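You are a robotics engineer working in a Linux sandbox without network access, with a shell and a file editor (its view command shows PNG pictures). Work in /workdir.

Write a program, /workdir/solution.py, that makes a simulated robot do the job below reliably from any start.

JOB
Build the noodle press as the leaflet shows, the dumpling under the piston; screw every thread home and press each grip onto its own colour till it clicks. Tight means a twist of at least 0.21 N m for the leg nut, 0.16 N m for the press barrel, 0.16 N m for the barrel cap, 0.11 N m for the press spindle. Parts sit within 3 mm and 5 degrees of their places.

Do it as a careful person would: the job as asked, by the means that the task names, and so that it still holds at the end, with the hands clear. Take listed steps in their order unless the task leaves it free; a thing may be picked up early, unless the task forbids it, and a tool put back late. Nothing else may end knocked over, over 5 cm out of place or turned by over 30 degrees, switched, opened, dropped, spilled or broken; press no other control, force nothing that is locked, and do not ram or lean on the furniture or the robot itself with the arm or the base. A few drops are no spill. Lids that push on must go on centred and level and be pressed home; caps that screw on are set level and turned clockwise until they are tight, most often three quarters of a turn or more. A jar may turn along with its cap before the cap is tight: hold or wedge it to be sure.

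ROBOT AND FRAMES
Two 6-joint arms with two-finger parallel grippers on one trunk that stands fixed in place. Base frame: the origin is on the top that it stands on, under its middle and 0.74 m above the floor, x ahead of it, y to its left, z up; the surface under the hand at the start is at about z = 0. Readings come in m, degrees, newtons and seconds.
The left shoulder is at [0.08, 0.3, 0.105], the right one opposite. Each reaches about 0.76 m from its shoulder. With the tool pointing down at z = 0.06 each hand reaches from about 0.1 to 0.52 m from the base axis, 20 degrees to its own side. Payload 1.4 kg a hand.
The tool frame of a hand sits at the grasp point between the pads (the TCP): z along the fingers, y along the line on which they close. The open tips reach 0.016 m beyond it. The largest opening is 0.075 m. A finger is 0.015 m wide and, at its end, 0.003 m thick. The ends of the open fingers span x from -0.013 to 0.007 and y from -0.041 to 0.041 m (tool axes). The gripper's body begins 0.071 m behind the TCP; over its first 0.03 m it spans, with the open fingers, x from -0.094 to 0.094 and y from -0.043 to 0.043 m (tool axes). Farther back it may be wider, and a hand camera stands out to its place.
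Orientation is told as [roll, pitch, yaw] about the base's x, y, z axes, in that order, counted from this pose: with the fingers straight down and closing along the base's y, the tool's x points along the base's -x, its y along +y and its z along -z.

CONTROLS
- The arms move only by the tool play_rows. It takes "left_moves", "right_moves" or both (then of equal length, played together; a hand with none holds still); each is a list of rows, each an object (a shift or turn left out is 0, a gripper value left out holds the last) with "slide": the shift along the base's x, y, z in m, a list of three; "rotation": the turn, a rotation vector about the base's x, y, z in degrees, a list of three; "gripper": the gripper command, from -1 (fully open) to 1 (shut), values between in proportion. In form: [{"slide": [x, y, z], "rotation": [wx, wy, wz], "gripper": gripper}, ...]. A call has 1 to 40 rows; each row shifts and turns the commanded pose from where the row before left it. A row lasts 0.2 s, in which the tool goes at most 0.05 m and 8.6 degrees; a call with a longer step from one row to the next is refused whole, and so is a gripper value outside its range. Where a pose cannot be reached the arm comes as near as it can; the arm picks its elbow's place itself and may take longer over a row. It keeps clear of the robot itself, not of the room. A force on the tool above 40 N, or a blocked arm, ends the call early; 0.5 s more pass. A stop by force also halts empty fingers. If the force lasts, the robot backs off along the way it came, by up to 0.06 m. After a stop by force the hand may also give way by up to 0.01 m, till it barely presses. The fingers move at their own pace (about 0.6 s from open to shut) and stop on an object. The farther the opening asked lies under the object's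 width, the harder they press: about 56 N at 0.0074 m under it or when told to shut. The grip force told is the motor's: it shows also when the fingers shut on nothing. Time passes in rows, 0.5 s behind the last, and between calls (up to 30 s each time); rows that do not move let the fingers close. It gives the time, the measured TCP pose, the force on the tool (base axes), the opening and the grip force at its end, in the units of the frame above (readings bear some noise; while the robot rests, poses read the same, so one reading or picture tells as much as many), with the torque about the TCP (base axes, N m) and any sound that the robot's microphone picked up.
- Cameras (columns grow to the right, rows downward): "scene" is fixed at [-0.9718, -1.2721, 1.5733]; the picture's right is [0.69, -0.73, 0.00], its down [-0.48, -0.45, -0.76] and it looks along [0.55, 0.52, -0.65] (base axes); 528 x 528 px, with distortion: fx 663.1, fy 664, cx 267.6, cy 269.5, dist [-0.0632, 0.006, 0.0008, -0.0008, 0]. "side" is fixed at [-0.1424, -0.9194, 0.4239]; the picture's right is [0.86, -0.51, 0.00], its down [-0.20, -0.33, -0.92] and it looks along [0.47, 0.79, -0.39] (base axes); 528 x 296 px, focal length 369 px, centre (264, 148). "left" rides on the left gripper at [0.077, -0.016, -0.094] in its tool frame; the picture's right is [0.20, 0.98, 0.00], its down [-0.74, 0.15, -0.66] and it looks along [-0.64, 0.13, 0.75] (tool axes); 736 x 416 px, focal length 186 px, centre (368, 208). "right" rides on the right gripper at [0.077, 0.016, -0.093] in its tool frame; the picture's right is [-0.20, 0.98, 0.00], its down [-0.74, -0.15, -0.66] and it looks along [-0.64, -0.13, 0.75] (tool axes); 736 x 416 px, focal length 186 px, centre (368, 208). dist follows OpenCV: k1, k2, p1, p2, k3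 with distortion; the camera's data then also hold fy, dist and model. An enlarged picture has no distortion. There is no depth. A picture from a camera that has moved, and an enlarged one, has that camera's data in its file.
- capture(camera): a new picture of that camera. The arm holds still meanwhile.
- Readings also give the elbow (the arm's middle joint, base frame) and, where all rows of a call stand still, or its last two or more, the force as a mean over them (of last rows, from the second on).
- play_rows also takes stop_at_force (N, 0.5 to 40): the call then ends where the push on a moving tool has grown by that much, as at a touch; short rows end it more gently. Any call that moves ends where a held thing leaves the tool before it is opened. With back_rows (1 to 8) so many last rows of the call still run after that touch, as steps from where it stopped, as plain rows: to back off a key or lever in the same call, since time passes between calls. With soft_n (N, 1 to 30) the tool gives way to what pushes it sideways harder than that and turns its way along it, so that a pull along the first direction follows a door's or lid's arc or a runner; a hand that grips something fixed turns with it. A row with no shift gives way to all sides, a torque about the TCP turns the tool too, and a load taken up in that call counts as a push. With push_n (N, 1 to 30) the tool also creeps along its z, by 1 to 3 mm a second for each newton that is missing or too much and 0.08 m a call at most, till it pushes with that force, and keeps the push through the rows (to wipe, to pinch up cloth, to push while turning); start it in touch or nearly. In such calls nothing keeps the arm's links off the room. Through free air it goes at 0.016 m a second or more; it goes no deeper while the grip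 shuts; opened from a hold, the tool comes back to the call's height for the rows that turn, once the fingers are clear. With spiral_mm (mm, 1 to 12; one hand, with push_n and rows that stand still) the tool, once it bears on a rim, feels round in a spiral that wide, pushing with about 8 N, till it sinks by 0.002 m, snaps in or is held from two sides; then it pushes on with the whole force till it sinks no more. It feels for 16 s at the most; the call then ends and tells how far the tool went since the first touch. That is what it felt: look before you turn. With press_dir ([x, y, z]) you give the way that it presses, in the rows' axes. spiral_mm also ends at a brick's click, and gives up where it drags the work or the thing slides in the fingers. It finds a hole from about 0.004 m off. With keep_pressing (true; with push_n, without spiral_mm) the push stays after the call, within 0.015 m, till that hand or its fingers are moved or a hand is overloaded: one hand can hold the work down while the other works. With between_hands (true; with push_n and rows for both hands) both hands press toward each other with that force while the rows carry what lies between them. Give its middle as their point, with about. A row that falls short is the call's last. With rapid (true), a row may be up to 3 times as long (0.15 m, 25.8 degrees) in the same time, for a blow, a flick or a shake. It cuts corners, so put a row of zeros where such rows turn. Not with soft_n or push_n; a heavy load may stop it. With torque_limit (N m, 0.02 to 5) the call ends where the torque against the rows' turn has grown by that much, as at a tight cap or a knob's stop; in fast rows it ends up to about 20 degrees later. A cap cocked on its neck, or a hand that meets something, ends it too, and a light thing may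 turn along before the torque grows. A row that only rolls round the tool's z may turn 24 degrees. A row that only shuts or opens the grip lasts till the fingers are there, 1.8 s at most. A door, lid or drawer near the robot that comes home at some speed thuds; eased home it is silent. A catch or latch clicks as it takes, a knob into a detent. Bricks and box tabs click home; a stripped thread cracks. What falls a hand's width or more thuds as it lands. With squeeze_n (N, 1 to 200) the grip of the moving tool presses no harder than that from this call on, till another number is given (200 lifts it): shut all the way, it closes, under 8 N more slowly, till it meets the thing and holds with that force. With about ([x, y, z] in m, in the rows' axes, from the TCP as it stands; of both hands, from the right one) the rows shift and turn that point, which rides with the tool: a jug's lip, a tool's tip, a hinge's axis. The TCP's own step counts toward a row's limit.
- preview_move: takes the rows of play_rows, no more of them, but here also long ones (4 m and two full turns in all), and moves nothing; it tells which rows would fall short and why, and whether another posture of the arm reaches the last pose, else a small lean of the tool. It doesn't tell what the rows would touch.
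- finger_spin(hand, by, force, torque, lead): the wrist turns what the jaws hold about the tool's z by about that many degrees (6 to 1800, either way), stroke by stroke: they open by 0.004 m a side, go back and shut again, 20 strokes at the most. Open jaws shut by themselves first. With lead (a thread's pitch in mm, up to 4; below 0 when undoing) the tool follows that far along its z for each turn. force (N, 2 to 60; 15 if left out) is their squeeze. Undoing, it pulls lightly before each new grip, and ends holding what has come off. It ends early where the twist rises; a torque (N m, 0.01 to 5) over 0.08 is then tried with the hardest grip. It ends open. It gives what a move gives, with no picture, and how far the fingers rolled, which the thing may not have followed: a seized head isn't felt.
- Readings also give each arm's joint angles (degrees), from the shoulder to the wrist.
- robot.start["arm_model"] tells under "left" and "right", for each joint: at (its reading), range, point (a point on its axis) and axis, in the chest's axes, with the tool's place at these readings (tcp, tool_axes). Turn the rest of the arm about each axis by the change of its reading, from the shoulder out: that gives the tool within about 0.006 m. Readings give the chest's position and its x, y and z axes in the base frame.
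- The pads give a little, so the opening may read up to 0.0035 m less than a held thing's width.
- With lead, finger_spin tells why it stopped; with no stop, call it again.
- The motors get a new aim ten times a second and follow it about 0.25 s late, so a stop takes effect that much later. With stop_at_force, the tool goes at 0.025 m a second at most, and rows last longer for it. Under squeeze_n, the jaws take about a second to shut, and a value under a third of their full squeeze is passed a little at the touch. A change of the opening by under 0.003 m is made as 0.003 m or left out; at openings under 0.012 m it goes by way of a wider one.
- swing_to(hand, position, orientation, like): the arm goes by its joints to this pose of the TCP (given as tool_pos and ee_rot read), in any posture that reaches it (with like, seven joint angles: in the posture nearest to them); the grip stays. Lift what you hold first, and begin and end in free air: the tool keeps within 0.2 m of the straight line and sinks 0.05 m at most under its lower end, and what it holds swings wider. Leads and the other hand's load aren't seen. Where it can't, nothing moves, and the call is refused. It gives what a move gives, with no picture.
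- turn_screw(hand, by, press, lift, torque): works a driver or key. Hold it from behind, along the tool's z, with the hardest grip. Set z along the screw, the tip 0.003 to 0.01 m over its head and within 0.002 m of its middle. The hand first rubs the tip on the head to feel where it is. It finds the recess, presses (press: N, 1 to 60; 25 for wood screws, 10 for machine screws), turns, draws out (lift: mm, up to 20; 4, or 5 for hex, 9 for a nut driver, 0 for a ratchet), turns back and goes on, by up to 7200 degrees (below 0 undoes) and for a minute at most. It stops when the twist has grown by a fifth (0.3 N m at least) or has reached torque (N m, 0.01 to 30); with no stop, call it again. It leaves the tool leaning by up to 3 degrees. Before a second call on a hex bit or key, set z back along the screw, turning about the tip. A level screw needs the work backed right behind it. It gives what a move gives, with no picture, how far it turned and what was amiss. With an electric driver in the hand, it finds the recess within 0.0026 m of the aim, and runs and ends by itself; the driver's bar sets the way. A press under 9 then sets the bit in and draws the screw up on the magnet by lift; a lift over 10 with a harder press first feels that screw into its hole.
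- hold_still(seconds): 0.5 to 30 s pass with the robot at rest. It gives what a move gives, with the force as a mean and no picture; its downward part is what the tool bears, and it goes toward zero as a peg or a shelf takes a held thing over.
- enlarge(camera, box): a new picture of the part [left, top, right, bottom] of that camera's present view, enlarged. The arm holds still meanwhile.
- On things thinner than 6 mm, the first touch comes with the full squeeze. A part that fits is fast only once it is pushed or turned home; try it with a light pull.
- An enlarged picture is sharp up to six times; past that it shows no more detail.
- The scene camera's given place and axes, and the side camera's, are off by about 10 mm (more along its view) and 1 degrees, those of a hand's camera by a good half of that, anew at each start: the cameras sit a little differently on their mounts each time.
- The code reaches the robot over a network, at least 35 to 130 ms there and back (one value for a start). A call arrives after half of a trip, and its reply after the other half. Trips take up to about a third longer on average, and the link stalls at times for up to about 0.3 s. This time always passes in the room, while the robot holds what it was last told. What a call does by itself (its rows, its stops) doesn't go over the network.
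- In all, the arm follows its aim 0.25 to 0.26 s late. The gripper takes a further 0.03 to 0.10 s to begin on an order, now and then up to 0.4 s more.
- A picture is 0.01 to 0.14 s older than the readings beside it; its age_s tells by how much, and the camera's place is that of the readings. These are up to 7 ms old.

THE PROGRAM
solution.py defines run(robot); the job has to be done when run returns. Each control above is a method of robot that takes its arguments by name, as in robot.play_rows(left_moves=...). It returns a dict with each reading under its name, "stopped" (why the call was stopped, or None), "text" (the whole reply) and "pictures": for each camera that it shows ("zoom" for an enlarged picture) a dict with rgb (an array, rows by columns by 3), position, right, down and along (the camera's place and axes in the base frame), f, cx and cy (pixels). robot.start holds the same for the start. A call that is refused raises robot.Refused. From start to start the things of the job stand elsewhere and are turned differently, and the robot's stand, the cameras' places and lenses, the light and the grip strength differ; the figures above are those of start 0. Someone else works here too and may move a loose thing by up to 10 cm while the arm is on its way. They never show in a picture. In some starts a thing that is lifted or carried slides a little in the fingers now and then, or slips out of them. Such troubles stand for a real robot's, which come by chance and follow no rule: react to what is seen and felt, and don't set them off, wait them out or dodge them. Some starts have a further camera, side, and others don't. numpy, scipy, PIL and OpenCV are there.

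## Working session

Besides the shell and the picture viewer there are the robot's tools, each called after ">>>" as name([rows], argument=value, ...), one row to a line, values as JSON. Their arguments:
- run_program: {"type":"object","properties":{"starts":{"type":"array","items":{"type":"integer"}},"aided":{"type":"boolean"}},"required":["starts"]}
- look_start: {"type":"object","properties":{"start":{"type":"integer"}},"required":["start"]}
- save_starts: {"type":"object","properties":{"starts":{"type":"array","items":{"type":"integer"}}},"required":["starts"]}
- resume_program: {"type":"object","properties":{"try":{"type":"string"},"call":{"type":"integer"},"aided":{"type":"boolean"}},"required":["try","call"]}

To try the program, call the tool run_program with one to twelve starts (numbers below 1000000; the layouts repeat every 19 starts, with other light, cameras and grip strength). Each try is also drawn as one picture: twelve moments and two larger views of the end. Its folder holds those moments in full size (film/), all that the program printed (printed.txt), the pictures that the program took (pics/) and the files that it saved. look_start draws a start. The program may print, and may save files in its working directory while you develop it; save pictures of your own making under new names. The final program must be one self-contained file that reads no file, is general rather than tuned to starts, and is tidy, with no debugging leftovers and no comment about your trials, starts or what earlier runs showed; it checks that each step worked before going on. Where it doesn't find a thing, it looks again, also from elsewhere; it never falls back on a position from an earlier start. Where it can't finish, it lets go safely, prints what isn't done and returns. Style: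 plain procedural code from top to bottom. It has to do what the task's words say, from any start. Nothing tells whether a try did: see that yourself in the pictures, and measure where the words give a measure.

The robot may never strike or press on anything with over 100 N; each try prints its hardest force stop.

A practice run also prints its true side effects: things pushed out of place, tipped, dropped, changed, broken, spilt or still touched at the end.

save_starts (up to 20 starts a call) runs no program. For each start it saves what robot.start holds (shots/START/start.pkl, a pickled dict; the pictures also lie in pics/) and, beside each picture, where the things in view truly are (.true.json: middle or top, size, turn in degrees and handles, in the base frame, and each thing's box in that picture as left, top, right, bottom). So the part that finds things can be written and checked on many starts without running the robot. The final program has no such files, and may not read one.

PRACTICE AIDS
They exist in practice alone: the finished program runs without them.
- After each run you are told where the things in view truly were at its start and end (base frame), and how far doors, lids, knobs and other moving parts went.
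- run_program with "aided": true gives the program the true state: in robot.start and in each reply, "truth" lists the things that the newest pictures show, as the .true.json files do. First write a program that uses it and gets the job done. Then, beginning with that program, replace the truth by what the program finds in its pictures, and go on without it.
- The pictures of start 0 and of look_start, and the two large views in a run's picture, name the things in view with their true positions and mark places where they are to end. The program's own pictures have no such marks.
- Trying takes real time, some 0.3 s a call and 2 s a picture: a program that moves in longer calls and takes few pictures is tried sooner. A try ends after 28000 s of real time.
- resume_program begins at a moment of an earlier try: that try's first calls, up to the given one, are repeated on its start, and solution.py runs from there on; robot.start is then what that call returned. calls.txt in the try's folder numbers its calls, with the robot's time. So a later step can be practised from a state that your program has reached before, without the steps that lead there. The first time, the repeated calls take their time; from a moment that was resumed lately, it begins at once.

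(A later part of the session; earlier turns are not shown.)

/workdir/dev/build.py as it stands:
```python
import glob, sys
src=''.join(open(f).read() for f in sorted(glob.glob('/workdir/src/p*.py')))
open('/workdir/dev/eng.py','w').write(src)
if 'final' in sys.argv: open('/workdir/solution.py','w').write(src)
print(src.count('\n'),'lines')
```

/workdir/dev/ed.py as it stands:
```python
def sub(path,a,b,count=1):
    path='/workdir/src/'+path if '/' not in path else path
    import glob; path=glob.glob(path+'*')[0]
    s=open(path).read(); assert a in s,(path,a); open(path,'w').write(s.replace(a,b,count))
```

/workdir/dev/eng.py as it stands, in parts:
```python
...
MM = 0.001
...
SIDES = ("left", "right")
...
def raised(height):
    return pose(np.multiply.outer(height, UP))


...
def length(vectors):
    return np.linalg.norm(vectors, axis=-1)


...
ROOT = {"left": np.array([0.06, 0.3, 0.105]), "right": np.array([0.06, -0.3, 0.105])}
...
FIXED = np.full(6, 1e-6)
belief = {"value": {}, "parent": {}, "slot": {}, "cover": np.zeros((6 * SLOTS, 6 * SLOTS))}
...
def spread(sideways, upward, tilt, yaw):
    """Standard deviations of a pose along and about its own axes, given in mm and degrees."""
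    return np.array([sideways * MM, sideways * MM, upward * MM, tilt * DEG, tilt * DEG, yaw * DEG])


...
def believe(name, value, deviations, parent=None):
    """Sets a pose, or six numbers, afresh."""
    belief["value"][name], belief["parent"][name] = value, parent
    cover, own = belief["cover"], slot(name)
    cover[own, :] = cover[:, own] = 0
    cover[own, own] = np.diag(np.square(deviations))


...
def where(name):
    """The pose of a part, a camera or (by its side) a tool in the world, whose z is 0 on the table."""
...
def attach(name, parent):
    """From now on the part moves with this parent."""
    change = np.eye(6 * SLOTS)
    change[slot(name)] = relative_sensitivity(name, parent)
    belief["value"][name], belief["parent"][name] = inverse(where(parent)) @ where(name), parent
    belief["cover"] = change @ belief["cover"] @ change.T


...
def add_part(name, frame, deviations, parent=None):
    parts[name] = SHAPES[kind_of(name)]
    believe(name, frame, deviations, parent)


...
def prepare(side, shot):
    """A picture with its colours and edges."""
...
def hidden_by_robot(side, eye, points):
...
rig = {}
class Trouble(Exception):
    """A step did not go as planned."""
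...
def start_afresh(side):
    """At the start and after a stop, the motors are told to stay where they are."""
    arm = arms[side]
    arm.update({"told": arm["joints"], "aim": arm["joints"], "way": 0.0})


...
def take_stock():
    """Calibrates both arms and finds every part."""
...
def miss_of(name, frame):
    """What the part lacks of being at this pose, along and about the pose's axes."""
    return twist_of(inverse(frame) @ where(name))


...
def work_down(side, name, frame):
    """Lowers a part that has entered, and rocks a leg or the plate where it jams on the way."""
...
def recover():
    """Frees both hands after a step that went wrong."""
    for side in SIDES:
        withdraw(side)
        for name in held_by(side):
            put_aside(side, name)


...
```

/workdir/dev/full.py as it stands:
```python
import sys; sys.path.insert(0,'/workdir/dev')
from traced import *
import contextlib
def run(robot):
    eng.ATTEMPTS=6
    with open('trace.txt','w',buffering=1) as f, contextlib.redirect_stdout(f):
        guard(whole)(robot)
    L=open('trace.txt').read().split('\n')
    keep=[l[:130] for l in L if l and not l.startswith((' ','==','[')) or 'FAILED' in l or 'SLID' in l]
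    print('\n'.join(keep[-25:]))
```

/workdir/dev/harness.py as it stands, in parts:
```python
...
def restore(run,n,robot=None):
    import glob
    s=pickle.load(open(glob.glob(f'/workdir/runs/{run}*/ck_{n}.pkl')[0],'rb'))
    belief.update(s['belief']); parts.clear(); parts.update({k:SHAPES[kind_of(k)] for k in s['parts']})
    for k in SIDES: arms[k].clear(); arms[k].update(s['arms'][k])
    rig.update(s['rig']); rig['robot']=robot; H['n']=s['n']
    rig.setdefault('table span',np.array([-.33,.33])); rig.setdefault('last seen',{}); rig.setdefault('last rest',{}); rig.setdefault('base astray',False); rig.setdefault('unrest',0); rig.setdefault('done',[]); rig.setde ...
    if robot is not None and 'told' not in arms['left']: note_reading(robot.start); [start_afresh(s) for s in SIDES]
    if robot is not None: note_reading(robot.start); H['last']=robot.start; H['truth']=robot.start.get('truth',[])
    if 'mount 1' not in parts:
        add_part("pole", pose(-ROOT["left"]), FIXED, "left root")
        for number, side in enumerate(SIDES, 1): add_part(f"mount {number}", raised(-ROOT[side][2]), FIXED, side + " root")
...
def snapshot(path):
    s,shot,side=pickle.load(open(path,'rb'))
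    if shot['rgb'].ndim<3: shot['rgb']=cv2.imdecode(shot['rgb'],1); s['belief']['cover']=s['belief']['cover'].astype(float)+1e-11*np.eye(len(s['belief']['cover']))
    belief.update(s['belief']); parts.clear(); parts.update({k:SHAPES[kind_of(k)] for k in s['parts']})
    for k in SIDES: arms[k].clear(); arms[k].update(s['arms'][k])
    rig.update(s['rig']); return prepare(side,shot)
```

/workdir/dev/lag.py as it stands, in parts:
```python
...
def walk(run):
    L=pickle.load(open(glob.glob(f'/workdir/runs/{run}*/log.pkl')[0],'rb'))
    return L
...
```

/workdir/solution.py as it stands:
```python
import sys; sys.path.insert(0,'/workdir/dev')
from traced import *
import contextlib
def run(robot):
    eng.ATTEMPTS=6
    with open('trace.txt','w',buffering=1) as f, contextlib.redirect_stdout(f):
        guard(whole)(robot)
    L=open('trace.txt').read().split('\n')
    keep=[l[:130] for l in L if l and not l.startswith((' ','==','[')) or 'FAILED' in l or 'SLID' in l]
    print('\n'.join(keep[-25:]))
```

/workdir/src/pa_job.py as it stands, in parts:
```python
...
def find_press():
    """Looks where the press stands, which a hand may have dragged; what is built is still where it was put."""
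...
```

View /workdir/pics/a.png

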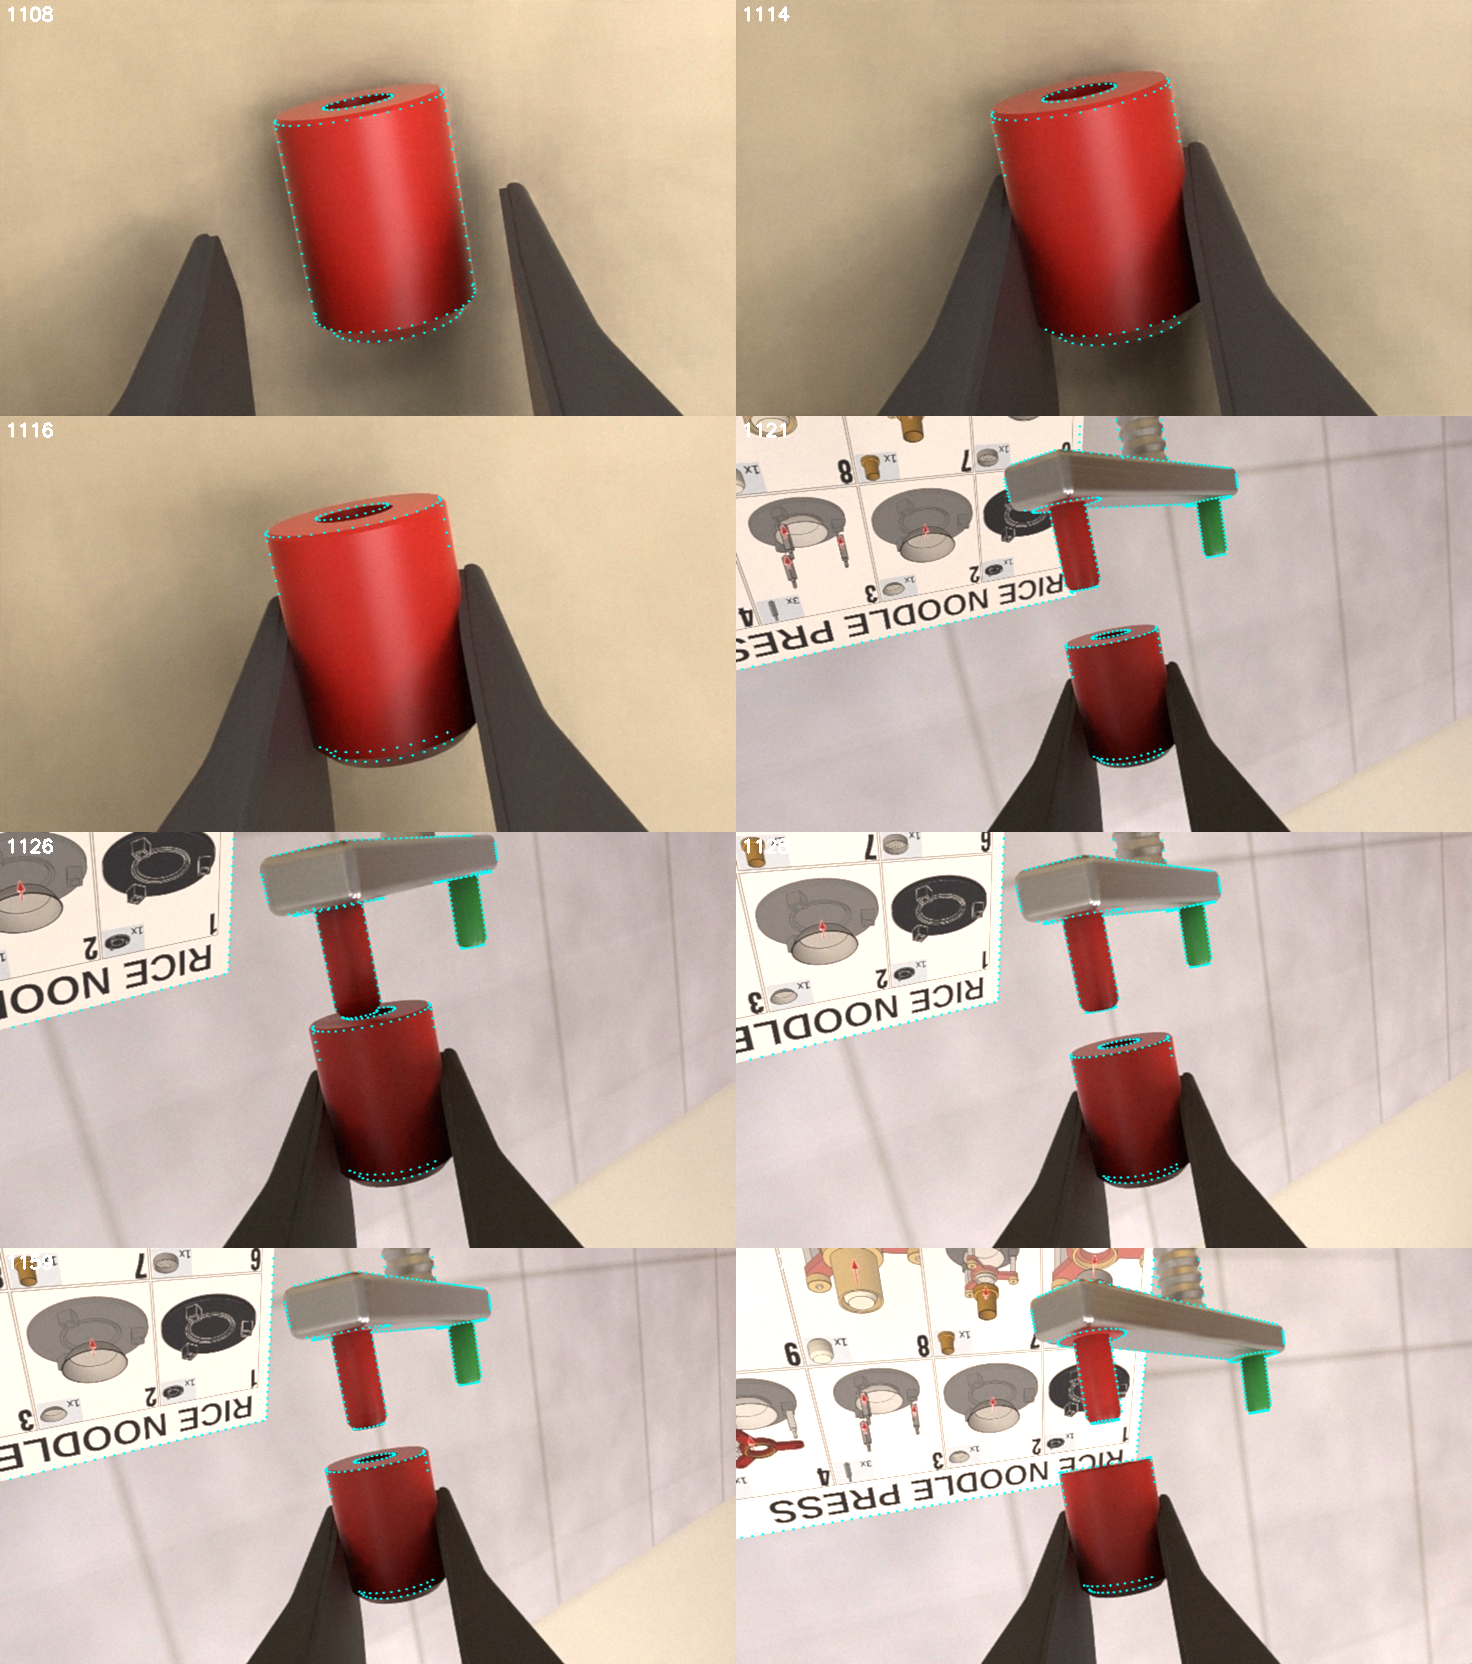

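```bash
cd /workdir && cat src/p4_sight.py
```

```text
# ---------------------------------------------------------------- fitting parts to pictures

EDGE_WAYS = 8


def hues(rgb):
    """For each pixel: how much redder than green, greener than blue and how bright it is."""
    red, green, blue = np.moveaxis(np.log(cv2.GaussianBlur(rgb, (0, 0), 0.8).astype(np.float32) + 6), -1, 0)
    return np.dstack([red - green, green - blue, (red + green + blue) / 3])


def colour_masks(rgb, table):
    warm, yellow, bright = np.moveaxis(hues(rgb) - table, -1, 0)
    red, green = (warm > 0.35) & (yellow < 0.08), warm < -0.3
    brown = (warm > 0.3) & (yellow < 1.3 * warm) & ~red
    brass = (yellow > 0.4) & ~brown & ~green
    strong = red | green | brown | brass
    dark = (bright < -0.7) & (yellow < 0) & ~strong
    return {"red": red, "green": green, "brown": brown, "brass": brass, "dark": dark, "warm": red | brown | brass,
            "pale": ((yellow < -0.08) | dark | (bright > 0.3)) & ~strong, "shiny": red | brown | brass | (bright < -1.2),
            "white": yellow < 0.035}


def edge_maps(edges, angle):
    """For each direction, the distance from every pixel to an edge that runs so."""
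    running_so = [edges & (np.cos(2 * (angle - way)) > 0.7) for way in np.arange(EDGE_WAYS) * np.pi / EDGE_WAYS]
    return np.minimum([cv2.distanceTransform((~one).astype(np.uint8), cv2.DIST_L2, 3) for one in running_so], 99)


def prepare(side, shot):
    """A picture with its colours and edges."""
    image = cv2.GaussianBlur(np.log(shot["rgb"].astype(np.float32) + 25), (0, 0), 0.8)
    dx, dy = (cv2.Sobel(image, cv2.CV_32F, *order, scale=1 / 8) for order in ((1, 0), (0, 1)))
    xx, xy, yy = ((a * b).mean(axis=2) for a, b in ((dx, dx), (dx, dy), (dy, dy)))
    strength, angle = np.sqrt(xx + yy), 0.5 * np.arctan2(2 * xy, xx - yy)
    faint = max(0.012, 2.5 * np.median(strength))
    gradient = [(1000 * strength * f(angle)).astype(np.int16) for f in (np.cos, np.sin)]
    edges = cv2.Canny(*gradient, 1000 * faint, 1500 * faint, L2gradient=True) > 0
    return {"side": side, "rgb": shot["rgb"], "image": image, "faint": faint, "edges": edges, "angle": angle,
            "distances": edge_maps(edges, angle), "masks": colour_masks(shot["rgb"], arms[side]["table"]),
            "f": shot["f"], "centre": np.array([shot["cx"], shot["cy"]]) - 0.5, "size": np.array(image.shape[1::-1])}


def pixels_of(picture, seen):
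    """Where points given in the camera's frame show."""
    return picture["f"] * seen[..., :2] / np.maximum(seen[..., 2:], 1e-3) + picture["centre"]


def inside(picture, pixels, border=3):
    return ((pixels > border) & (pixels < picture["size"] - 1 - border)).all(axis=-1)


def hidden_by_robot(side, eye, points):
    hidden = np.zeros(len(points), bool)
    for arm in SIDES:
        balls = arm_balls(arm, arms[arm]["joints"], arms[arm]["gap"])[2 * len(FINGER_BALLS):]
        hidden |= behind_balls(balls[length(balls[:, :3] - eye) > balls[:, 3] + 0.03], eye, points)
        for mirror in (1, -1):
            into = pose([0, -arms[arm]["gap"] / 2, 0]) @ np.diag([1, mirror, 1, 1]) @ inverse(where(arm))
            start = apply(into, eye)
            hidden |= behind_solid(FINGER, start, apply(into, points) - start, 0.995, 1.0 * MM)
    return hidden


def hidden_by_parts(eye, points, skip=()):
    hidden = np.zeros(len(points), bool)
    for name, model in parts.items():
        frame = where(name)
        ball = np.r_[apply(frame, model["middle"]), model["radius"]]
        behind = behind_balls(ball[None], eye, eye + 9 * (points - eye)) & ~hidden
        if name not in skip and behind.any():
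            hidden[behind] = behind_part(model, apply(inverse(frame), eye), apply(inverse(frame), points[behind]))
    return hidden


def soft_edges(samples, pixels):
    """Of the dumpling's edges only its outline and its flat ends show."""
    sides = ConvexHull(pixels).equations
    outermost = (pixels @ sides[:, :2].T + sides[:, 2]).max(axis=1) > -0.005 * np.ptp(pixels, axis=0).max()
    return outermost | (np.abs(samples[:, 2] - 18 * MM) > 17.9 * MM)


def squashed(name, samples):
    """The dumpling's edge samples as the fingers flatten it, if they hold it."""
    if belief["parent"][name] not in SIDES:
        return samples
    closing = belief["value"][name][1, :3]
    lost = 1 - min((arms[belief["parent"][name]]["gap"] + MM) / 0.042, 1)
    return samples - lost * np.outer((samples[:, :3] - parts[name]["middle"]) @ closing, np.r_[closing, 0, 0, 0])


def visible_edges(name, picture):
    frame, camera = where(name), where(picture["side"] + " camera")
    samples, numbers = outline(parts[name], apply(inverse(frame), camera[:3, 3]))
    points = apply(frame, samples[:, :3])
    pixels = pixels_of(picture, apply(inverse(camera), points))
    shown = inside(picture, pixels)
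    if name == "dumpling" and shown.any():
        shown &= soft_edges(samples, pixels)
        samples = squashed(name, samples)
    if shown.any():
        shown[shown] = ~(hidden_by_robot(picture["side"], camera[:3, 3], apply(frame, samples[shown, :3]))
                         | hidden_by_parts(camera[:3, 3], points[shown]))
    return samples[shown], np.unique(numbers[shown], return_inverse=True)[1]


def project_edges(picture, frame, samples):
    """The samples' pixels, normals, spacing, pixels a metre, and how they move along the normals with the pose."""
    seen, steps = apply(frame, samples[:, :3]), samples[:, 3:] @ frame[:3, :3].T
    slants, scale = seen[:, :2] / seen[:, 2:], picture["f"] / seen[:, 2]
    steps = (steps[:, :2] - slants * steps[:, 2:]) * scale[:, None]
    spacing = length(steps) + 1e-9
    normals = np.c_[-steps[:, 1], steps[:, 0]] / spacing[:, None]
    pushes = (np.c_[normals, -(normals * slants).sum(axis=1)] * scale[:, None]) @ frame[:3, :3]
    return pixels_of(picture, seen), normals, spacing, scale, np.c_[pushes, np.cross(samples[:, :3], pushes)]


def spots_of(picture, pixels):
    spots = np.clip(np.round(pixels).astype(int), 0, picture["size"] - 1)
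    return spots[..., 1], spots[..., 0]


def colour_distances(picture, name):
    """How far each pixel lies off the part's colour; pale steel mirrors the room, so any colour may be its own."""
    colour = SHAPES[kind_of(name)]["colour"]
    if colour == "pale" and name != "dumpling":
        return np.zeros(picture["size"][::-1], np.float32)
    mask = picture["masks"][{"green": "green", "dark": "pale", "brass": "shiny", "pale": "white"}.get(colour, "warm")]
    return np.clip(cv2.distanceTransform((~mask).astype(np.uint8), cv2.DIST_L2, 3) - 2, 0, 99)


def edge_distances(picture, pixels, normals, off_colour):
    ways = np.round(np.arctan2(normals[:, 1], normals[:, 0]) * EDGE_WAYS / np.pi).astype(int) % EDGE_WAYS
    spots = spots_of(picture, pixels)
    return np.where(inside(picture, pixels, 0), picture["distances"][(ways, *spots)] + off_colour[spots], 99)


def nearest_edges(picture, pixels, normals, width):
    """The offset along each normal to the likeliest edge, and that edge's strength."""
    offsets = np.arange(-int(2.5 * width) - 3, int(2.5 * width) + 4)
    profiles = 0
    for aside in (-1.2, 0, 1.2):
        spots = (pixels + aside * normals[:, ::-1] * [1, -1])[:, None] + offsets[:, None] * normals[:, None]
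        profiles = profiles + cv2.remap(picture["image"], spots.astype(np.float32), None, cv2.INTER_LINEAR,
                                        borderMode=cv2.BORDER_REPLICATE) / 3
    slopes = np.sqrt((((profiles[:, 2:] - profiles[:, :-2]) / 2) ** 2).mean(axis=2))
    before, peak, after = slopes[:, :-2], slopes[:, 1:-1], slopes[:, 2:]
    real = (peak >= before) & (peak > after) & (peak > 0.7 * picture["faint"])
    scores = real * np.minimum(peak, 0.08) ** 0.7 * np.exp(-0.5 * (offsets[2:-2] / width) ** 2)
    best = np.arange(len(pixels)), scores.argmax(axis=1)
    shift = 0.5 * (before - after)[best] / np.minimum((before - 2 * peak + after)[best], -1e-9)
    return offsets[2:-2][best[1]] + np.clip(shift, -0.5, 0.5), (peak * real)[best]


def search_edges(picture, frame, samples, root, off_colour):
    """The pose, as a multiple of its spread, that lays most samples on edges."""
    samples = samples[::1 + len(samples) // 160]
    _, normals, spacing, scale, moves = project_edges(picture, frame, samples)
    weights = np.minimum(spacing, 6) / np.minimum(spacing, 6).sum()
    finest = max(1.0, 0.15 * MM * scale.mean())
    best, width = np.zeros(6), 1.5 * np.eye(6)
    for _ in range(12):
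        reach = np.sqrt(weights @ length(moves @ root @ width) ** 2)
        if reach < finest:
            break
        tries = best + np.vstack([np.zeros(6), chance.normal(size=(500, 6))]) @ width.T
        pixels = pixels_of(picture, apply(frame @ nudge(tries @ root.T), samples[:, :3]))
        near = max(finest, reach / 6)
        scores = 1 / (1 + (edge_distances(picture, pixels, normals, off_colour) / near) ** 2) @ weights
        scores -= 0.5 * (off_colour[spots_of(picture, pixels)] > near) @ weights + 0.004 * length(tries) ** 2
        elite = tries[np.argsort(-scores)[:20]]
        best = elite[0]
        width = np.linalg.cholesky(0.7 * np.cov(elite.T) + 0.08 * width @ width.T)
    return best


def fit(name, picture):
    """Fits a part's edges to the picture within its present doubt; None where too little of it shows."""
    camera = picture["side"] + " camera"
    samples, numbers = visible_edges(name, picture)
    if len(samples) < 20:
        return None
    frame, rows = inverse(where(camera)) @ where(name), relative_sensitivity(name, camera)
    if np.minimum(project_edges(picture, frame, samples)[2], 6).sum() < 50:
        return None
    blur, grain = np.array((0.4, 0.45) if name == "dumpling" else (0.05, 0.17)) * MM
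    blur += 0.1 * length(frame[:3, 3]) / picture["f"]
    floor = np.repeat([blur, blur / parts[name]["radius"]], 3)
    depth = np.r_[inverse(frame)[:3, 3] - parts[name]["middle"], 0, 0, 0] * 0.25 * MM / parts[name]["girth"]
    root = np.linalg.cholesky(rows @ belief["cover"] @ rows.T + np.diag(floor**2) + np.outer(depth, depth))
    off_colour = colour_distances(picture, name)
    found = np.r_[search_edges(picture, frame, samples, root, off_colour), np.zeros(numbers.max() + 1)]
    for width in (3.0, 2.2, 1.7, 1.3, 1.3):
        pixels, normals, spacing, scale, moves = project_edges(picture, frame @ nudge(root @ found[:6]), samples)
        near = max(1.0, grain * scale.mean())
        offsets, strengths = nearest_edges(picture, pixels, normals, width * near)
        strengths *= off_colour[spots_of(picture, pixels + offsets[:, None] * normals)] < near
        biases = np.eye(numbers.max() + 1)[numbers] * (0.15 * MM * scale + 0.1)[:, None]
        misses = offsets - biases @ found[6:]
        shown = np.minimum(spacing, 6) * inside(picture, pixels)
        weights = shown / 6 * np.minimum(strengths / 0.05, 1) / (1 + (misses / (0.5 * width * near)) ** 2) ** 2
        design = np.c_[moves @ root, biases]
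        weighted = design.T * weights / (0.6 * near) ** 2
        cover = np.linalg.inv(weighted @ design + np.eye(len(found)))
        found = cover @ weighted @ (misses + design @ found)
    match = shown @ ((strengths > picture["faint"]) & (np.abs(offsets) < 1.2 * near)) / (shown.sum() + 1e-9)
    match **= 1.5 if name == "dumpling" else 1
    return {"match": match, "surprise": length(found[:6]), "extent": shown.sum(), "change": root @ found[:6],
            "update": (rows, root, found[:6], cover[:6, :6])}


def best_fit(name, picture, tries=3):
    return max(filter(None, (fit(name, picture) for _ in range(tries))), key=lambda result: result["match"], default=None)


def fit_loosely(name, picture, deviations, turns=(np.eye(4),) * 3):
    """A fit that allows for the part, or the whole press, having shifted; "start" tells the belief that it needs."""
    value, cover, results = belief["value"][name], belief["cover"], []
    for turned_so in turns:
        belief["value"][name], belief["cover"] = turned_so @ value, cover.copy()
        loosen(name, deviations)
        if name in rig["done"] and parts[name]["radius"] > 0.03:
            loosen("base", spread(2.5, 0, 0, 1))
        result = fit(name, picture)
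        results += [result | {"start": (belief["value"][name], belief["cover"])}] if result else []
    belief["value"][name], belief["cover"] = value, cover
    return max(results, key=lambda result: result["match"], default=None)


def shifts_of(name):
    """How a part may have moved unseen on what holds it, each with the match under which that is suspected."""
    holder, angles = belief["parent"][name], np.linspace(-36, 36, 6) * DEG
    shifts = [(0.6, spread(2, 2, 2, 2) if holder else spread(3, 0.3, 0.3, 1.5))]
    if holder in SIDES:
        slid = np.array([4 * MM, 0.5 * MM, 4 * MM, 1 * DEG, 6 * DEG, 1 * DEG])
        shifts.append((0.8, slid, pose(PAD) @ spin(1, angles) @ pose(-PAD)))
    if holder is None and name in rig["last seen"]:
        shifts.append((0.65, spread(4, 4, 6, 4)))
    if holder == "cap":
        shifts.append((0.5, spread(0.5, 0.5, 0.5, 6), spin(2, 1.3 * angles)))
    return shifts


def sunken(name, change):
    """Whether that change would put a part deeper into what it goes on than it can be."""
    seats = [height for part, holder, height in STEPS if part == name and holder == belief["parent"][name]]
    return any((belief["value"][name] @ nudge(change))[2, 3] < (height - 4) * MM for height in seats)


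def track(name, picture):
    """Corrects the belief by one part in one picture and tells how well it matched; None if it doesn't show."""
    unsure = deviations_of(name, picture["side"] + " camera")[:3].max() > 2 * MM
    result = best_fit(name, picture, 4 if unsure else 1)
    if result is None:
        return None
    for suspect, *shift in shifts_of(name):
        if (result["match"] < suspect or result["surprise"] > 4.5) and result["extent"] > 150:
            loose = fit_loosely(name, picture, *shift)
            needed = result["match"] + (0.12 if result["surprise"] < 4.5 else -0.03)
            if loose and loose["match"] > max(needed, 0.5) and loose["extent"] > 0.7 * result["extent"]:
                result, (belief["value"][name], belief["cover"]) = loose, loose["start"]
    if name == "base":
        rig["base astray"] = result["match"] < 0.2 and result["extent"] > 300
    if result["surprise"] > 5.5 and result["match"] > 0.7 and result["extent"] > 300 and not sunken(name, result["change"]):
        doubt(name, np.abs(result["change"]) / 2)
        result = best_fit(name, picture) or result
    if result["surprise"] > 5.5 or sunken(name, result["change"]):
        return min(result["match"], 0.29)
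    if result["match"] > (0.4 if result["extent"] > 200 else 0.6):
        absorb(*result["update"])
    return result["match"]


def track_all(picture, first=()):
    """Tracks the named parts, then the others from the largest in the picture down."""
    eye = where(picture["side"] + " camera")[:3, 3]
    others = [name for name in parts if parts[name]["edges"] and name not in first]
    others.sort(key=lambda name: (name in ("leaflet", "rack"), length(middle_of(name) - eye) / parts[name]["radius"]))
    return {name: track(name, picture) for name in [*first, *others]}
```

```bash
cd /workdir && cat src/p2_shapes.py; cat dev/tr.sh; cat dev/basemove.py
```

```text
# ---------------------------------------------------------------- shapes, drawn in mm

def edge(points):
    """Samples along a line of points: rows of a place and the step to the next one."""
    points = np.asarray(points, float) * MM
    return np.c_[(points[1:] + points[:-1]) / 2, np.diff(points, axis=0)]


def line(first, last):
    return edge(np.linspace(first, last, 2 + int(3 * length(np.subtract(last, first)) ** 0.5)))


def arc(radius, height, at=(0, 0), span=(0, 360)):
    count = 2 + int(5 * (radius * (span[1] - span[0]) * DEG) ** 0.5)
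    angles = np.linspace(*span, count) * DEG
    radius = radius / np.cos((angles[1] - angles[0]) / 2)
    return edge(np.c_[at[0] + radius * np.cos(angles), at[1] + radius * np.sin(angles), np.full(count, height)])


def oblong(half_x, half_y, height, at=(0, 0)):
    return [(at[0] + a * half_x, at[1] + b * half_y, height) for a, b in ((1, 1), (-1, 1), (-1, -1), (1, -1))]


def ring_of(corners):
    return [line(a, b) for a, b in zip(corners, corners[1:] + corners[:1])]


def turned(profile, rims=(), walls=(), at=(0, 0)):
    """A round piece from its (radius, height) profile; its rims and the walls above some show as edges."""
    skins = [np.array([*at, *a, *b]) * MM for a, b in zip(profile, profile[1:])]
    angles = np.arange(0, 360, 22.5) * DEG
    hull = [(at[0] + r * np.cos(a), at[1] + r * np.sin(a), z) for r, z in profile for a in angles]
    return {"skins": skins, "walls": [skins[index] for index in walls], "hulls": [np.array(hull) * MM],
            "edges": [arc(*profile[index], at) for index in rims]}


def solid(corners):
    return {"solids": [np.array(corners) * MM], "hulls": [np.array(corners) * MM]}


def block(half_x, half_y, bottom, top, at=(0, 0), shown=""):
    low, high = oblong(half_x, half_y, bottom, at), oblong(half_x, half_y, top, at)
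    edges = {"top": ring_of(high), "bottom": ring_of(low), "sides": [line(a, b) for a, b in zip(low, high)]}
    return solid(low + high) | {"edges": [one for word in shown.split() for one in edges[word]]}


def rounded_block(half_x, half_y, bottom, top, radius):
    """Of a block with rounded edges only the outline shows; its fillets are their axes' ends, outward sides and radius."""
    middle, inner = np.array([0, 0, top + bottom]) / 2, np.array([half_x, half_y, (top - bottom) / 2]) - radius
    signs = np.array([(x, y, z) for x in (-1, 1) for y in (-1, 1) for z in (-1, 1)])
    fillets = [(middle + a * inner, middle + b * inner, (a + b) / 2, radius) for a in signs for b in signs if (b - a).sum() == length(b - a) == 2]
    return solid([middle + sign * (inner + radius * axis) for sign in signs for axis in np.eye(3)]) | {"fillets": fillets}


def three_times(*pieces):
    """The pieces, drawn along x, once for each leg of the press."""
    copies = []
    for frame in spin(2, LEG_ANGLES):
        for piece in pieces:
            copy = {key: [apply(frame, one) for one in piece.get(key, [])] for key in ("solids", "hulls")}
            copy["edges"] = [np.c_[apply(frame, one[:, :3]), apply(frame, one[:, 3:])] for one in piece.get("edges", [])]
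            copy["skins"] = [np.r_[frame[:2, :2] @ one[:2], one[2:]] for one in piece.get("skins", [])]
            copies.append(copy)
    return copies


def faces_of(corners):
    return np.unique(ConvexHull(corners).equations.round(6), axis=0)


def shape(colour, repeats, *pieces):
    """A part of that colour which looks the same so many times in a turn about its z; 0 if it is round."""
    model = {key: [one for piece in pieces for one in piece.get(key, [])]
             for key in ("edges", "walls", "fillets", "skins", "solids", "hulls")}
    corners = np.unique(np.vstack(model["hulls"]).round(5), axis=0)
    middle = (corners.min(axis=0) + corners.max(axis=0)) / 2
    return model | {"colour": colour, "repeats": repeats, "corners": corners, "middle": middle,
                    "radius": length(corners - middle).max(), "girth": length(corners[:, :2]).max(),
                    "skins": np.reshape(model["skins"], (-1, 6)), "solids": [faces_of(one) for one in model["solids"]]}


def grip_shape(colour):
    return shape(colour, 0, turned([(4.3, 20), (4.3, 0), (10, 0), (10.4, 0.5), (10.4, 26), (8.5, 28), (0, 28)], (1, 3, 4, 5), (3,)))


LEG_ANGLES = np.array([90, 210, 330]) * DEG
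RACK_SLOTS = (79, 29, -21, -81)
PIN_X = {"red": -42, "green": 42}
SHAPES = {
    "base": shape(
        "dark", 3,
        turned([(99.7, 0), (99.7, 13), (98, 14), (46.4, 14), (46.4, 18), (42.3, 18), (39, 14), (0, 14)], (0, 1, 3, 4)),
        *three_times(block(11.4, 11.4, 14, 35.7, (80, 0), "top bottom sides"),
                     {"edges": ring_of(oblong(7.2, 7.2, 35.7, (80, 0)))})),
    "dish": shape("pale", 0, turned([(0, 0), (38, 0), (55.7, 28), (36, 2), (0, 2)], (1, 2), (1,))),
    "leg": shape(
        "pale", 4, block(7, 7, 0, 70.4, shown="top bottom sides"), turned([(4, 70.4), (4, 95), (3, 96), (0, 96)], (2,), (0,))),
    "plate": shape(
        "red", 3,
        turned([(20.7, 0), (39, 0), (39, 10), (31.3, 10), (31.3, 17), (27.6, 17), (27.6, 10), (20.7, 10), (20.7, 0)], (4, 5)),
        *three_times(
            block(23.5, 13, 0, 10, (56.5, 0)), turned([(13, 0), (13, 10), (5, 10), (5, 0), (13, 0)], (2,), at=(80, 0)),
            {"edges": [one for z in (0, 10) for one in (
                arc(13, z, (80, 0), (-90, 90)), arc(39, z, span=(23, 97)),
                line((38, 13, z), (80, 13, z)), line((38, -13, z), (80, -13, z)))]})),
    "nut": shape(
        "brass", 0, turned([(4.2, 0), (8, 0), (8, 4), (13.8, 4), (13.8, 13.7), (4.2, 14), (4.2, 0)], range(6), (1, 3))),
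    "die": shape("pale", 0, turned([(0, 0), (27, 0), (27, 15), (24.5, 15), (24.5, 3), (0, 3)], (1, 2, 3), (1,))),
    "barrel": shape("brass", 0, turned(
        [(31.5, 0), (35.6, 0), (35.6, 17.1), (27.5, 19.1), (27.5, 78), (24.7, 78), (24.7, 15), (31.5, 15), (31.5, 0)],
        (1, 2, 3, 4, 5), (1, 3))),
    "dumpling": shape("pale", 0, turned(
        [(0, 0), (15.8, 0), (20.2, 6), (21, 18), (20.2, 30), (15.8, 36), (0, 36)], (1, 2, 3, 4, 5), (1, 2, 3, 4))),
    "piston": shape(
        "pale", 0, turned([(0, 0), (24, 0), (24, 10), (8, 10), (8, 29), (7, 30), (0, 30)], (1, 2, 5), (1, 3))),
    "cap": shape("brass", 0, turned(
        [(28, 0), (30.7, 0.3), (30.7, 10.4), (30.7, 12.6), (29.8, 13.5), (15.5, 13.5), (15.5, 26.3), (15, 26.8), (6.2, 26.8),
         (6.2, 10), (28, 10), (28, 0)], (0, 1, 2, 3, 5, 6, 8, 9, 10), (1, 5))),
    "spindle": shape(
        "pale", 1, rounded_block(52, 7.9, 52.1, 60.9, 2), turned([(0, 0), (4.8, 0), (5.8, 1.5), (5.8, 52)], (1,), (2,)),
        *[turned([(7.4, 61.3), (3.87, 61.3), (3.87, 78.1), (3, 79), (0, 79)], (0, 3), (1,), (x, 0)) for x in PIN_X.values()]),
    "red grip": grip_shape("red"),
    "green grip": grip_shape("green"),
    "rack": shape(
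        "brown", 2, block(30, 105, 0, 6, shown="top"), *[block(15.5, 15.5, 6, 28, (0, y), "top") for y in RACK_SLOTS]),
    "leaflet": shape(
        "pale", 1, solid([(x, y, z) for y in (-213, 213) for x, z in ((0, 0), (157, 266), (190, 0))]),
        {"edges": ring_of([(0, -213, 3), (0, 213, 3), (157, 213, 266), (157, -213, 266)])}),
    "pole": shape("dark", 0, turned([(47, 0), (47, 90), (22, 110), (22, 380), (80, 420), (80, 600)])),
    "mount": shape("dark", 2, block(39, 103, 0, 10)),
}
PAD = np.array([0, 0, 9 * MM])
FINGER = faces_of(np.array(
    [(x, y, z) for x, z, thick in ((7.5, 16, 3), (-7, 16, 3), (-62, -40, 18), (-62, -60, 24), (7.5, -60, 24))
     for y in (0, thick)]) * MM)


def finger_balls():
    """Balls (x, y, z, radius) that fill the finger on the tool's +y side when the hand is shut."""
    balls = []
    for z, radius in ((14, 2), (9, 2.3), (3, 3), (-5, 4), (-15, 5.5), (-28, 8), (-44, 11)):
        back = z - 21 + 1.3 * radius
        balls += [(x, radius, z, radius) for x in np.linspace(7 - radius, back, 3 + int((7 - back) / (3 * radius)))]
    return np.array(balls + [(x, 12, -58, 13) for x in (-4, -30, -56, -82)]) * MM


FINGER_BALLS = finger_balls()
PALM_BALLS = np.array([(x, y, -75, 16) for x in (-82, -57, -32, -7) for y in (-29, 0, 29)]
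                      + [(-44, 0, z, 36) for z in (-105, -135, -165)] + [(-78, 0, -98, 20)]) * MM
CAMERA_BALLS = np.array([(10, 0, -118, 16), (45, 0, -115, 16), (85, -16, -108, 20), (85, 16, -108, 20)]) * MM
FOOT_BALLS = np.array([(4, y, -71, 38) for y in range(-78, 79, 26)]) * MM
ARM_BALLS = {
    0: np.array([(0, 0, -60, 55), (10, 0, 0, 55)]) * MM,
    1: np.array([(0, 0, z, 42) for z in (70, 120, 170, 220, 264)]) * MM,
    2: np.array([(20, 0, 50, 42)] + [(x, 0, 60, 36) for x in (70, 115, 160, 205, 245)]) * MM,
    3: np.array([(0, 0, -40, 42), (32, 0, -28, 34)] + [(x, 0, -74, 42) for x in (-20, 25, 72)]) * MM,
}


def hand_balls(gap):
    finger = FINGER_BALLS + [0, gap / 2, 0, 0]
    return np.vstack([finger, finger * [1, -1, 1, 1], PALM_BALLS, CAMERA_BALLS])


def moved_balls(frames, balls):
    centres = apply(frames, balls[:, :3])
    return np.concatenate([centres, np.broadcast_to(balls[:, 3:], centres.shape[:-1] + (1,))], axis=-1)


def distance_to(model, points):
    """From points in a part's frame to its surface."""
    nearest = np.full(len(points), 9.0)
    for faces in model["solids"]:
        nearest = np.minimum(nearest, (points @ faces[:, :3].T + faces[:, 3]).max(axis=1))
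    for x, y, r0, z0, r1, z1 in model["skins"]:
        r, z = np.hypot(points[:, 0] - x, points[:, 1] - y) - r0, points[:, 2] - z0
        share = np.clip((r * (r1 - r0) + z * (z1 - z0)) / ((r1 - r0) ** 2 + (z1 - z0) ** 2), 0, 1)
        nearest = np.minimum(nearest, np.hypot(r - share * (r1 - r0), z - share * (z1 - z0)))
    return nearest


def behind_solid(faces, eye, rays, ends, swell=-0.2 * MM):
    slopes = rays @ faces[:, :3].T + 1e-12
    crossings = (swell - faces[:, 3] - faces[:, :3] @ eye) / slopes
    entry = np.where(slopes < 0, crossings, 0).max(axis=1)
    return entry < np.minimum(np.where(slopes > 0, crossings, 9).min(axis=1), ends)


def behind_part(model, eye, points):
    """Which points a part hides from the eye, all in the part's frame."""
    rays = points - eye
    ends = 1 - 1.2 * MM / length(rays)
    hidden = np.zeros(len(points), bool)
    for faces in model["solids"]:
        hidden |= behind_solid(faces, eye, rays, ends)
    with np.errstate(all="ignore"):
        for x, y, r0, z0, r1, z1 in model["skins"]:
            start = eye - [x, y, 0]
            if z0 == z1:
                share = (z0 - start[2]) / rays[:, 2]
                r = length(start[:2] + share[:, None] * rays[:, :2])
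                hidden |= (share > 0) & (share < ends) & (r >= min(r0, r1)) & (r < max(r0, r1) - 0.2 * MM)
                continue
            slope = (r1 - r0) / (z1 - z0)
            r = r0 - 0.2 * MM + slope * (start[2] - z0)
            a = rays[:, 0] ** 2 + rays[:, 1] ** 2 - (slope * rays[:, 2]) ** 2
            b = rays[:, :2] @ start[:2] - r * slope * rays[:, 2]
            root = np.sqrt(b * b - a * (start[:2] @ start[:2] - r * r))
            for share in ((-b - root) / a, (-b + root) / a):
                z = start[2] + share * rays[:, 2]
                hidden |= (share > 0) & (share < ends) & (z > min(z0, z1)) & (z < max(z0, z1))
    return hidden


def behind_balls(balls, eye, points):
    rays, offsets = points - eye, balls[:, :3] - eye
    along = rays @ offsets.T / length(rays)[:, None]
    across = length(offsets) ** 2 - along**2
    return ((along > 0) & (along < length(rays)[:, None]) & (across < balls[:, 3] ** 2)).any(axis=1)


def outline(model, eye):
    """The edge samples of a part as seen from the eye, and the number of the edge that each lies on."""
    edges = list(model["edges"])
    for x, y, r0, z0, r1, z1 in model["walls"]:
        cosine = (r0 + (r1 - r0) / (z1 - z0) * (eye[2] - z0)) / np.hypot(eye[0] - x, eye[1] - y)
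        if abs(cosine) < 0.999:
            for angle in np.arctan2(eye[1] - y, eye[0] - x) + np.arccos(cosine) * np.array([-1, 1]):
                ends = [np.array([x + r * np.cos(angle), y + r * np.sin(angle), z]) / MM for r, z in ((r0, z0), (r1, z1))]
                edges.append(line(*ends))
    for first, last, outward, radius in model["fillets"]:
        normal = np.cross(last - first, eye / MM - first)
        normal *= radius * np.sign(normal @ outward) / length(normal)
        if (normal * outward).min() >= 0:
            edges.append(line(first + normal, last + normal))
    return np.vstack(edges), np.repeat(np.arange(len(edges)), [len(one) for one in edges])
#!/bin/bash
# compact trace: tr.sh RUN [width]
grep -v "wind\|height\|^==\|entered\|stopped in row.*torque\| fit \|lowered" /workdir/runs/$1*/trace.txt | cut -c1-${2:-150}
echo fits: $(awk '/ take /{if(n)printf "%s:%d ",nm,n; n=0; nm=$4$5} / fit /{n++} END{printf "%s:%d\n",nm,n}' /workdir/runs/$1*/trace.txt)
grep "^==" /workdir/runs/$1*/trace.txt | tail -1
# usage: basemove.py RUN... : calls at which the base truly moved
import sys,pickle,glob,numpy as np
for run in sys.argv[1:]:
  for d in sorted(glob.glob('/workdir/runs/%s*'%run)):
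    try: log=pickle.load(open(d+'/log.pkl','rb'))
    except Exception: continue
    tr=[l for l in open(d+'/trace.txt') if ' take ' in l] if glob.glob(d+'/trace.txt') else []
    takes=[(int(__import__('re').findall(r'\d+',l)[0]),' '.join(l.split()[3:5])) for l in tr]
    last=None; out=[]
    for n,c,kw,r in log:
        b=[t for t in r.get('truth') or [] if t['name']=='press base']
        if not b: continue
        p=np.r_[b[0]['centre'][:2],b[0]['yaw']]
        if last is not None:
            dd=p-last[1]; dd[2]=(dd[2]+180)%360-180
            if np.hypot(*dd[:2])>.0025 or abs(dd[2])>1.5: out.append('%d-%d %s %.0fmm %.0fdeg'%(last[0],n,([t for k,t in takes if k<=n]or[''])[-1],1000*np.hypot(*dd[:2]),dd[2]))
        last=n,p
    print(d.split('/')[-1],out[:9])
```

```bash
cd /workdir && PYTHONPATH=dev python - <<'E'
from ed import sub
sub('pa','''            if attempt and rig["touched"]:
                find_press()
            rig["touched"] = name in parts and belief["parent"][name] == holder
''','''            if attempt:
                find_press()
''')
sub('pa','''        believe(name, seated @ turned_on, spread(0.4, 0.4, 0.4, 2), belief["parent"][name])''','''        add_part(name, seated @ turned_on, spread(0.4, 0.4, 0.4, 2), belief["parent"][name])''')
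sub('pa','''                raise Trouble("it does not sit in its place")
''','''                raise Trouble("it does not sit in its place")
            attach(name, holder)
''')
sub('pa','''            if attempt:
                recover()
            take_stock()''','''            if attempt:
                recover()
            else:
                lift_hands()
            take_stock()''')
sub('p6','''    """Takes the first readings and lifts both hands above everything that stands on the table."""''','''    """Takes the first readings."""''')
sub('p6','''        add_part(f"mount {number}", raised(-ROOT[side][2]), FIXED, side + " root")
    for side in SIDES:
        start_afresh(side)
        swing''','''        add_part(f"mount {number}", raised(-ROOT[side][2]), FIXED, side + " root")
        start_afresh(side)


def lift_hands():
    """Takes both hands up above everything that stands on the table."""
    for side in SIDES:
        swing''')
sub('p8','''            if miss_of(name, mouth)[2] < -needed and not shallow:
                work_down(side, name, where(holder) @ seat @ raised(enough * MM))
                if miss_of(name, mouth)[2] < -6.5 * MM and length(miss_of(name, mouth)[:2]) < 5 * MM:
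                    return True''','''            if miss_of(name, mouth)[2] < -needed and not shallow or "grip" in name:
                work_down(side, name, where(holder) @ seat @ raised(enough * MM))
                miss = miss_of(name, mouth)
                if miss[2] < -6.5 * MM and length(miss[:2]) < (8 if "grip" in name else 5) * MM:
                    return True''')
E
python - <<'E'
p='/workdir/dev/harness.py'; s=open(p).read()
s=s.replace("rig.setdefault('done',[]);","rig.setdefault('unseen',[]); rig['done']={k:belief['value'][k] for k in rig.get('done',[])};")
s=s.replace("    rig.update(s['rig']); return prepare(side,shot)","    rig.update(s['rig']); rig.setdefault('unseen',[]); return prepare(side,shot)")
open(p,'w').write(s)
E
python dev/build.py && python -m pyflakes dev/eng.py 2>/dev/null | head; cp dev/full.py solution.py; df -h /workdir | tail -1; du -sh runs; free -m
```

```text
2723 lines
/dev/vda        252G  8.4G   73G  11% /
6.8G	runs
               total        used        free      shared  buff/cache   available
Mem:            3984         389        3511          13         342        3595
Swap:              0           0           0
```

```bash
cd /workdir && cat > dev/lint.py <<'E'
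import ast,builtins,sys
src=open('/workdir/dev/eng.py').read(); t=ast.parse(src)
top=set(dir(builtins))
for n in t.body:
    if isinstance(n,(ast.FunctionDef,ast.ClassDef)): top.add(n.name)
    elif isinstance(n,(ast.Import,ast.ImportFrom)): top|={(a.asname or a.name) for a in n.names}
    else: top|={x.id for x in ast.walk(n) if isinstance(x,ast.Name) and isinstance(x.ctx,ast.Store)}
used=set()
for n in t.body:
    loc={x.id for x in ast.walk(n) if isinstance(x,ast.Name) and isinstance(x.ctx,ast.Store)}|{x.arg for x in ast.walk(n) if isinstance(x,ast.arg)}|{x.name for x in ast.walk(n) if isinstance(x,(ast.FunctionDef,ast.ExceptHandler))}
    ld={x.id for x in ast.walk(n) if isinstance(x,ast.Name) and isinstance(x.ctx,ast.Load)}; used|=ld
    for x in ld-loc-top: print('undefined',x,getattr(n,'name',''))
    if isinstance(n,ast.FunctionDef):
        for x in loc-ld-{n.name,'_',None}: print('unused local',x,n.name)
print('unused top',top-set(dir(builtins))-used)
print('longest',max(map(len,src.split('\n'))),'over 130:',sum(len(l)>130 for l in src.split('\n')))
E
python dev/lint.py; cd dev && timeout 300 python -c "import traced; print('ok')"
```

```text
unused local side hidden_by_robot
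unused top {'run'}
longest 148 over 130: 10
ok
```

```bash
cd /workdir && PYTHONPATH=dev python - <<'E'
from ed import sub
sub('p4','def hidden_by_robot(side, eye, points):','def hidden_by_robot(eye, points):')
sub('p4','hidden_by_robot(picture["side"], camera[:3, 3],','hidden_by_robot(camera[:3, 3],')
sub('p6','hidden_by_robot(side, eye, ground)','hidden_by_robot(eye, ground)')
E
python dev/build.py; python dev/lint.py; grep -n hidden_by_robot dev/*.py | grep -v eng.py | head -3
```

```text
2723 lines
unused top {'run'}
longest 148 over 130: 10
dev/du.py:13:        pts=pts[~hidden_by_robot(p['side'],eye,pts)&~hidden_by_parts(eye,pts,['dumpling'])]
dev/steps.py:16:    ok=np.array([not (hidden_by_robot(side,e,target[None])[0]) for e in eyes])&(length((hands-target)[:,:2])>.13)
```

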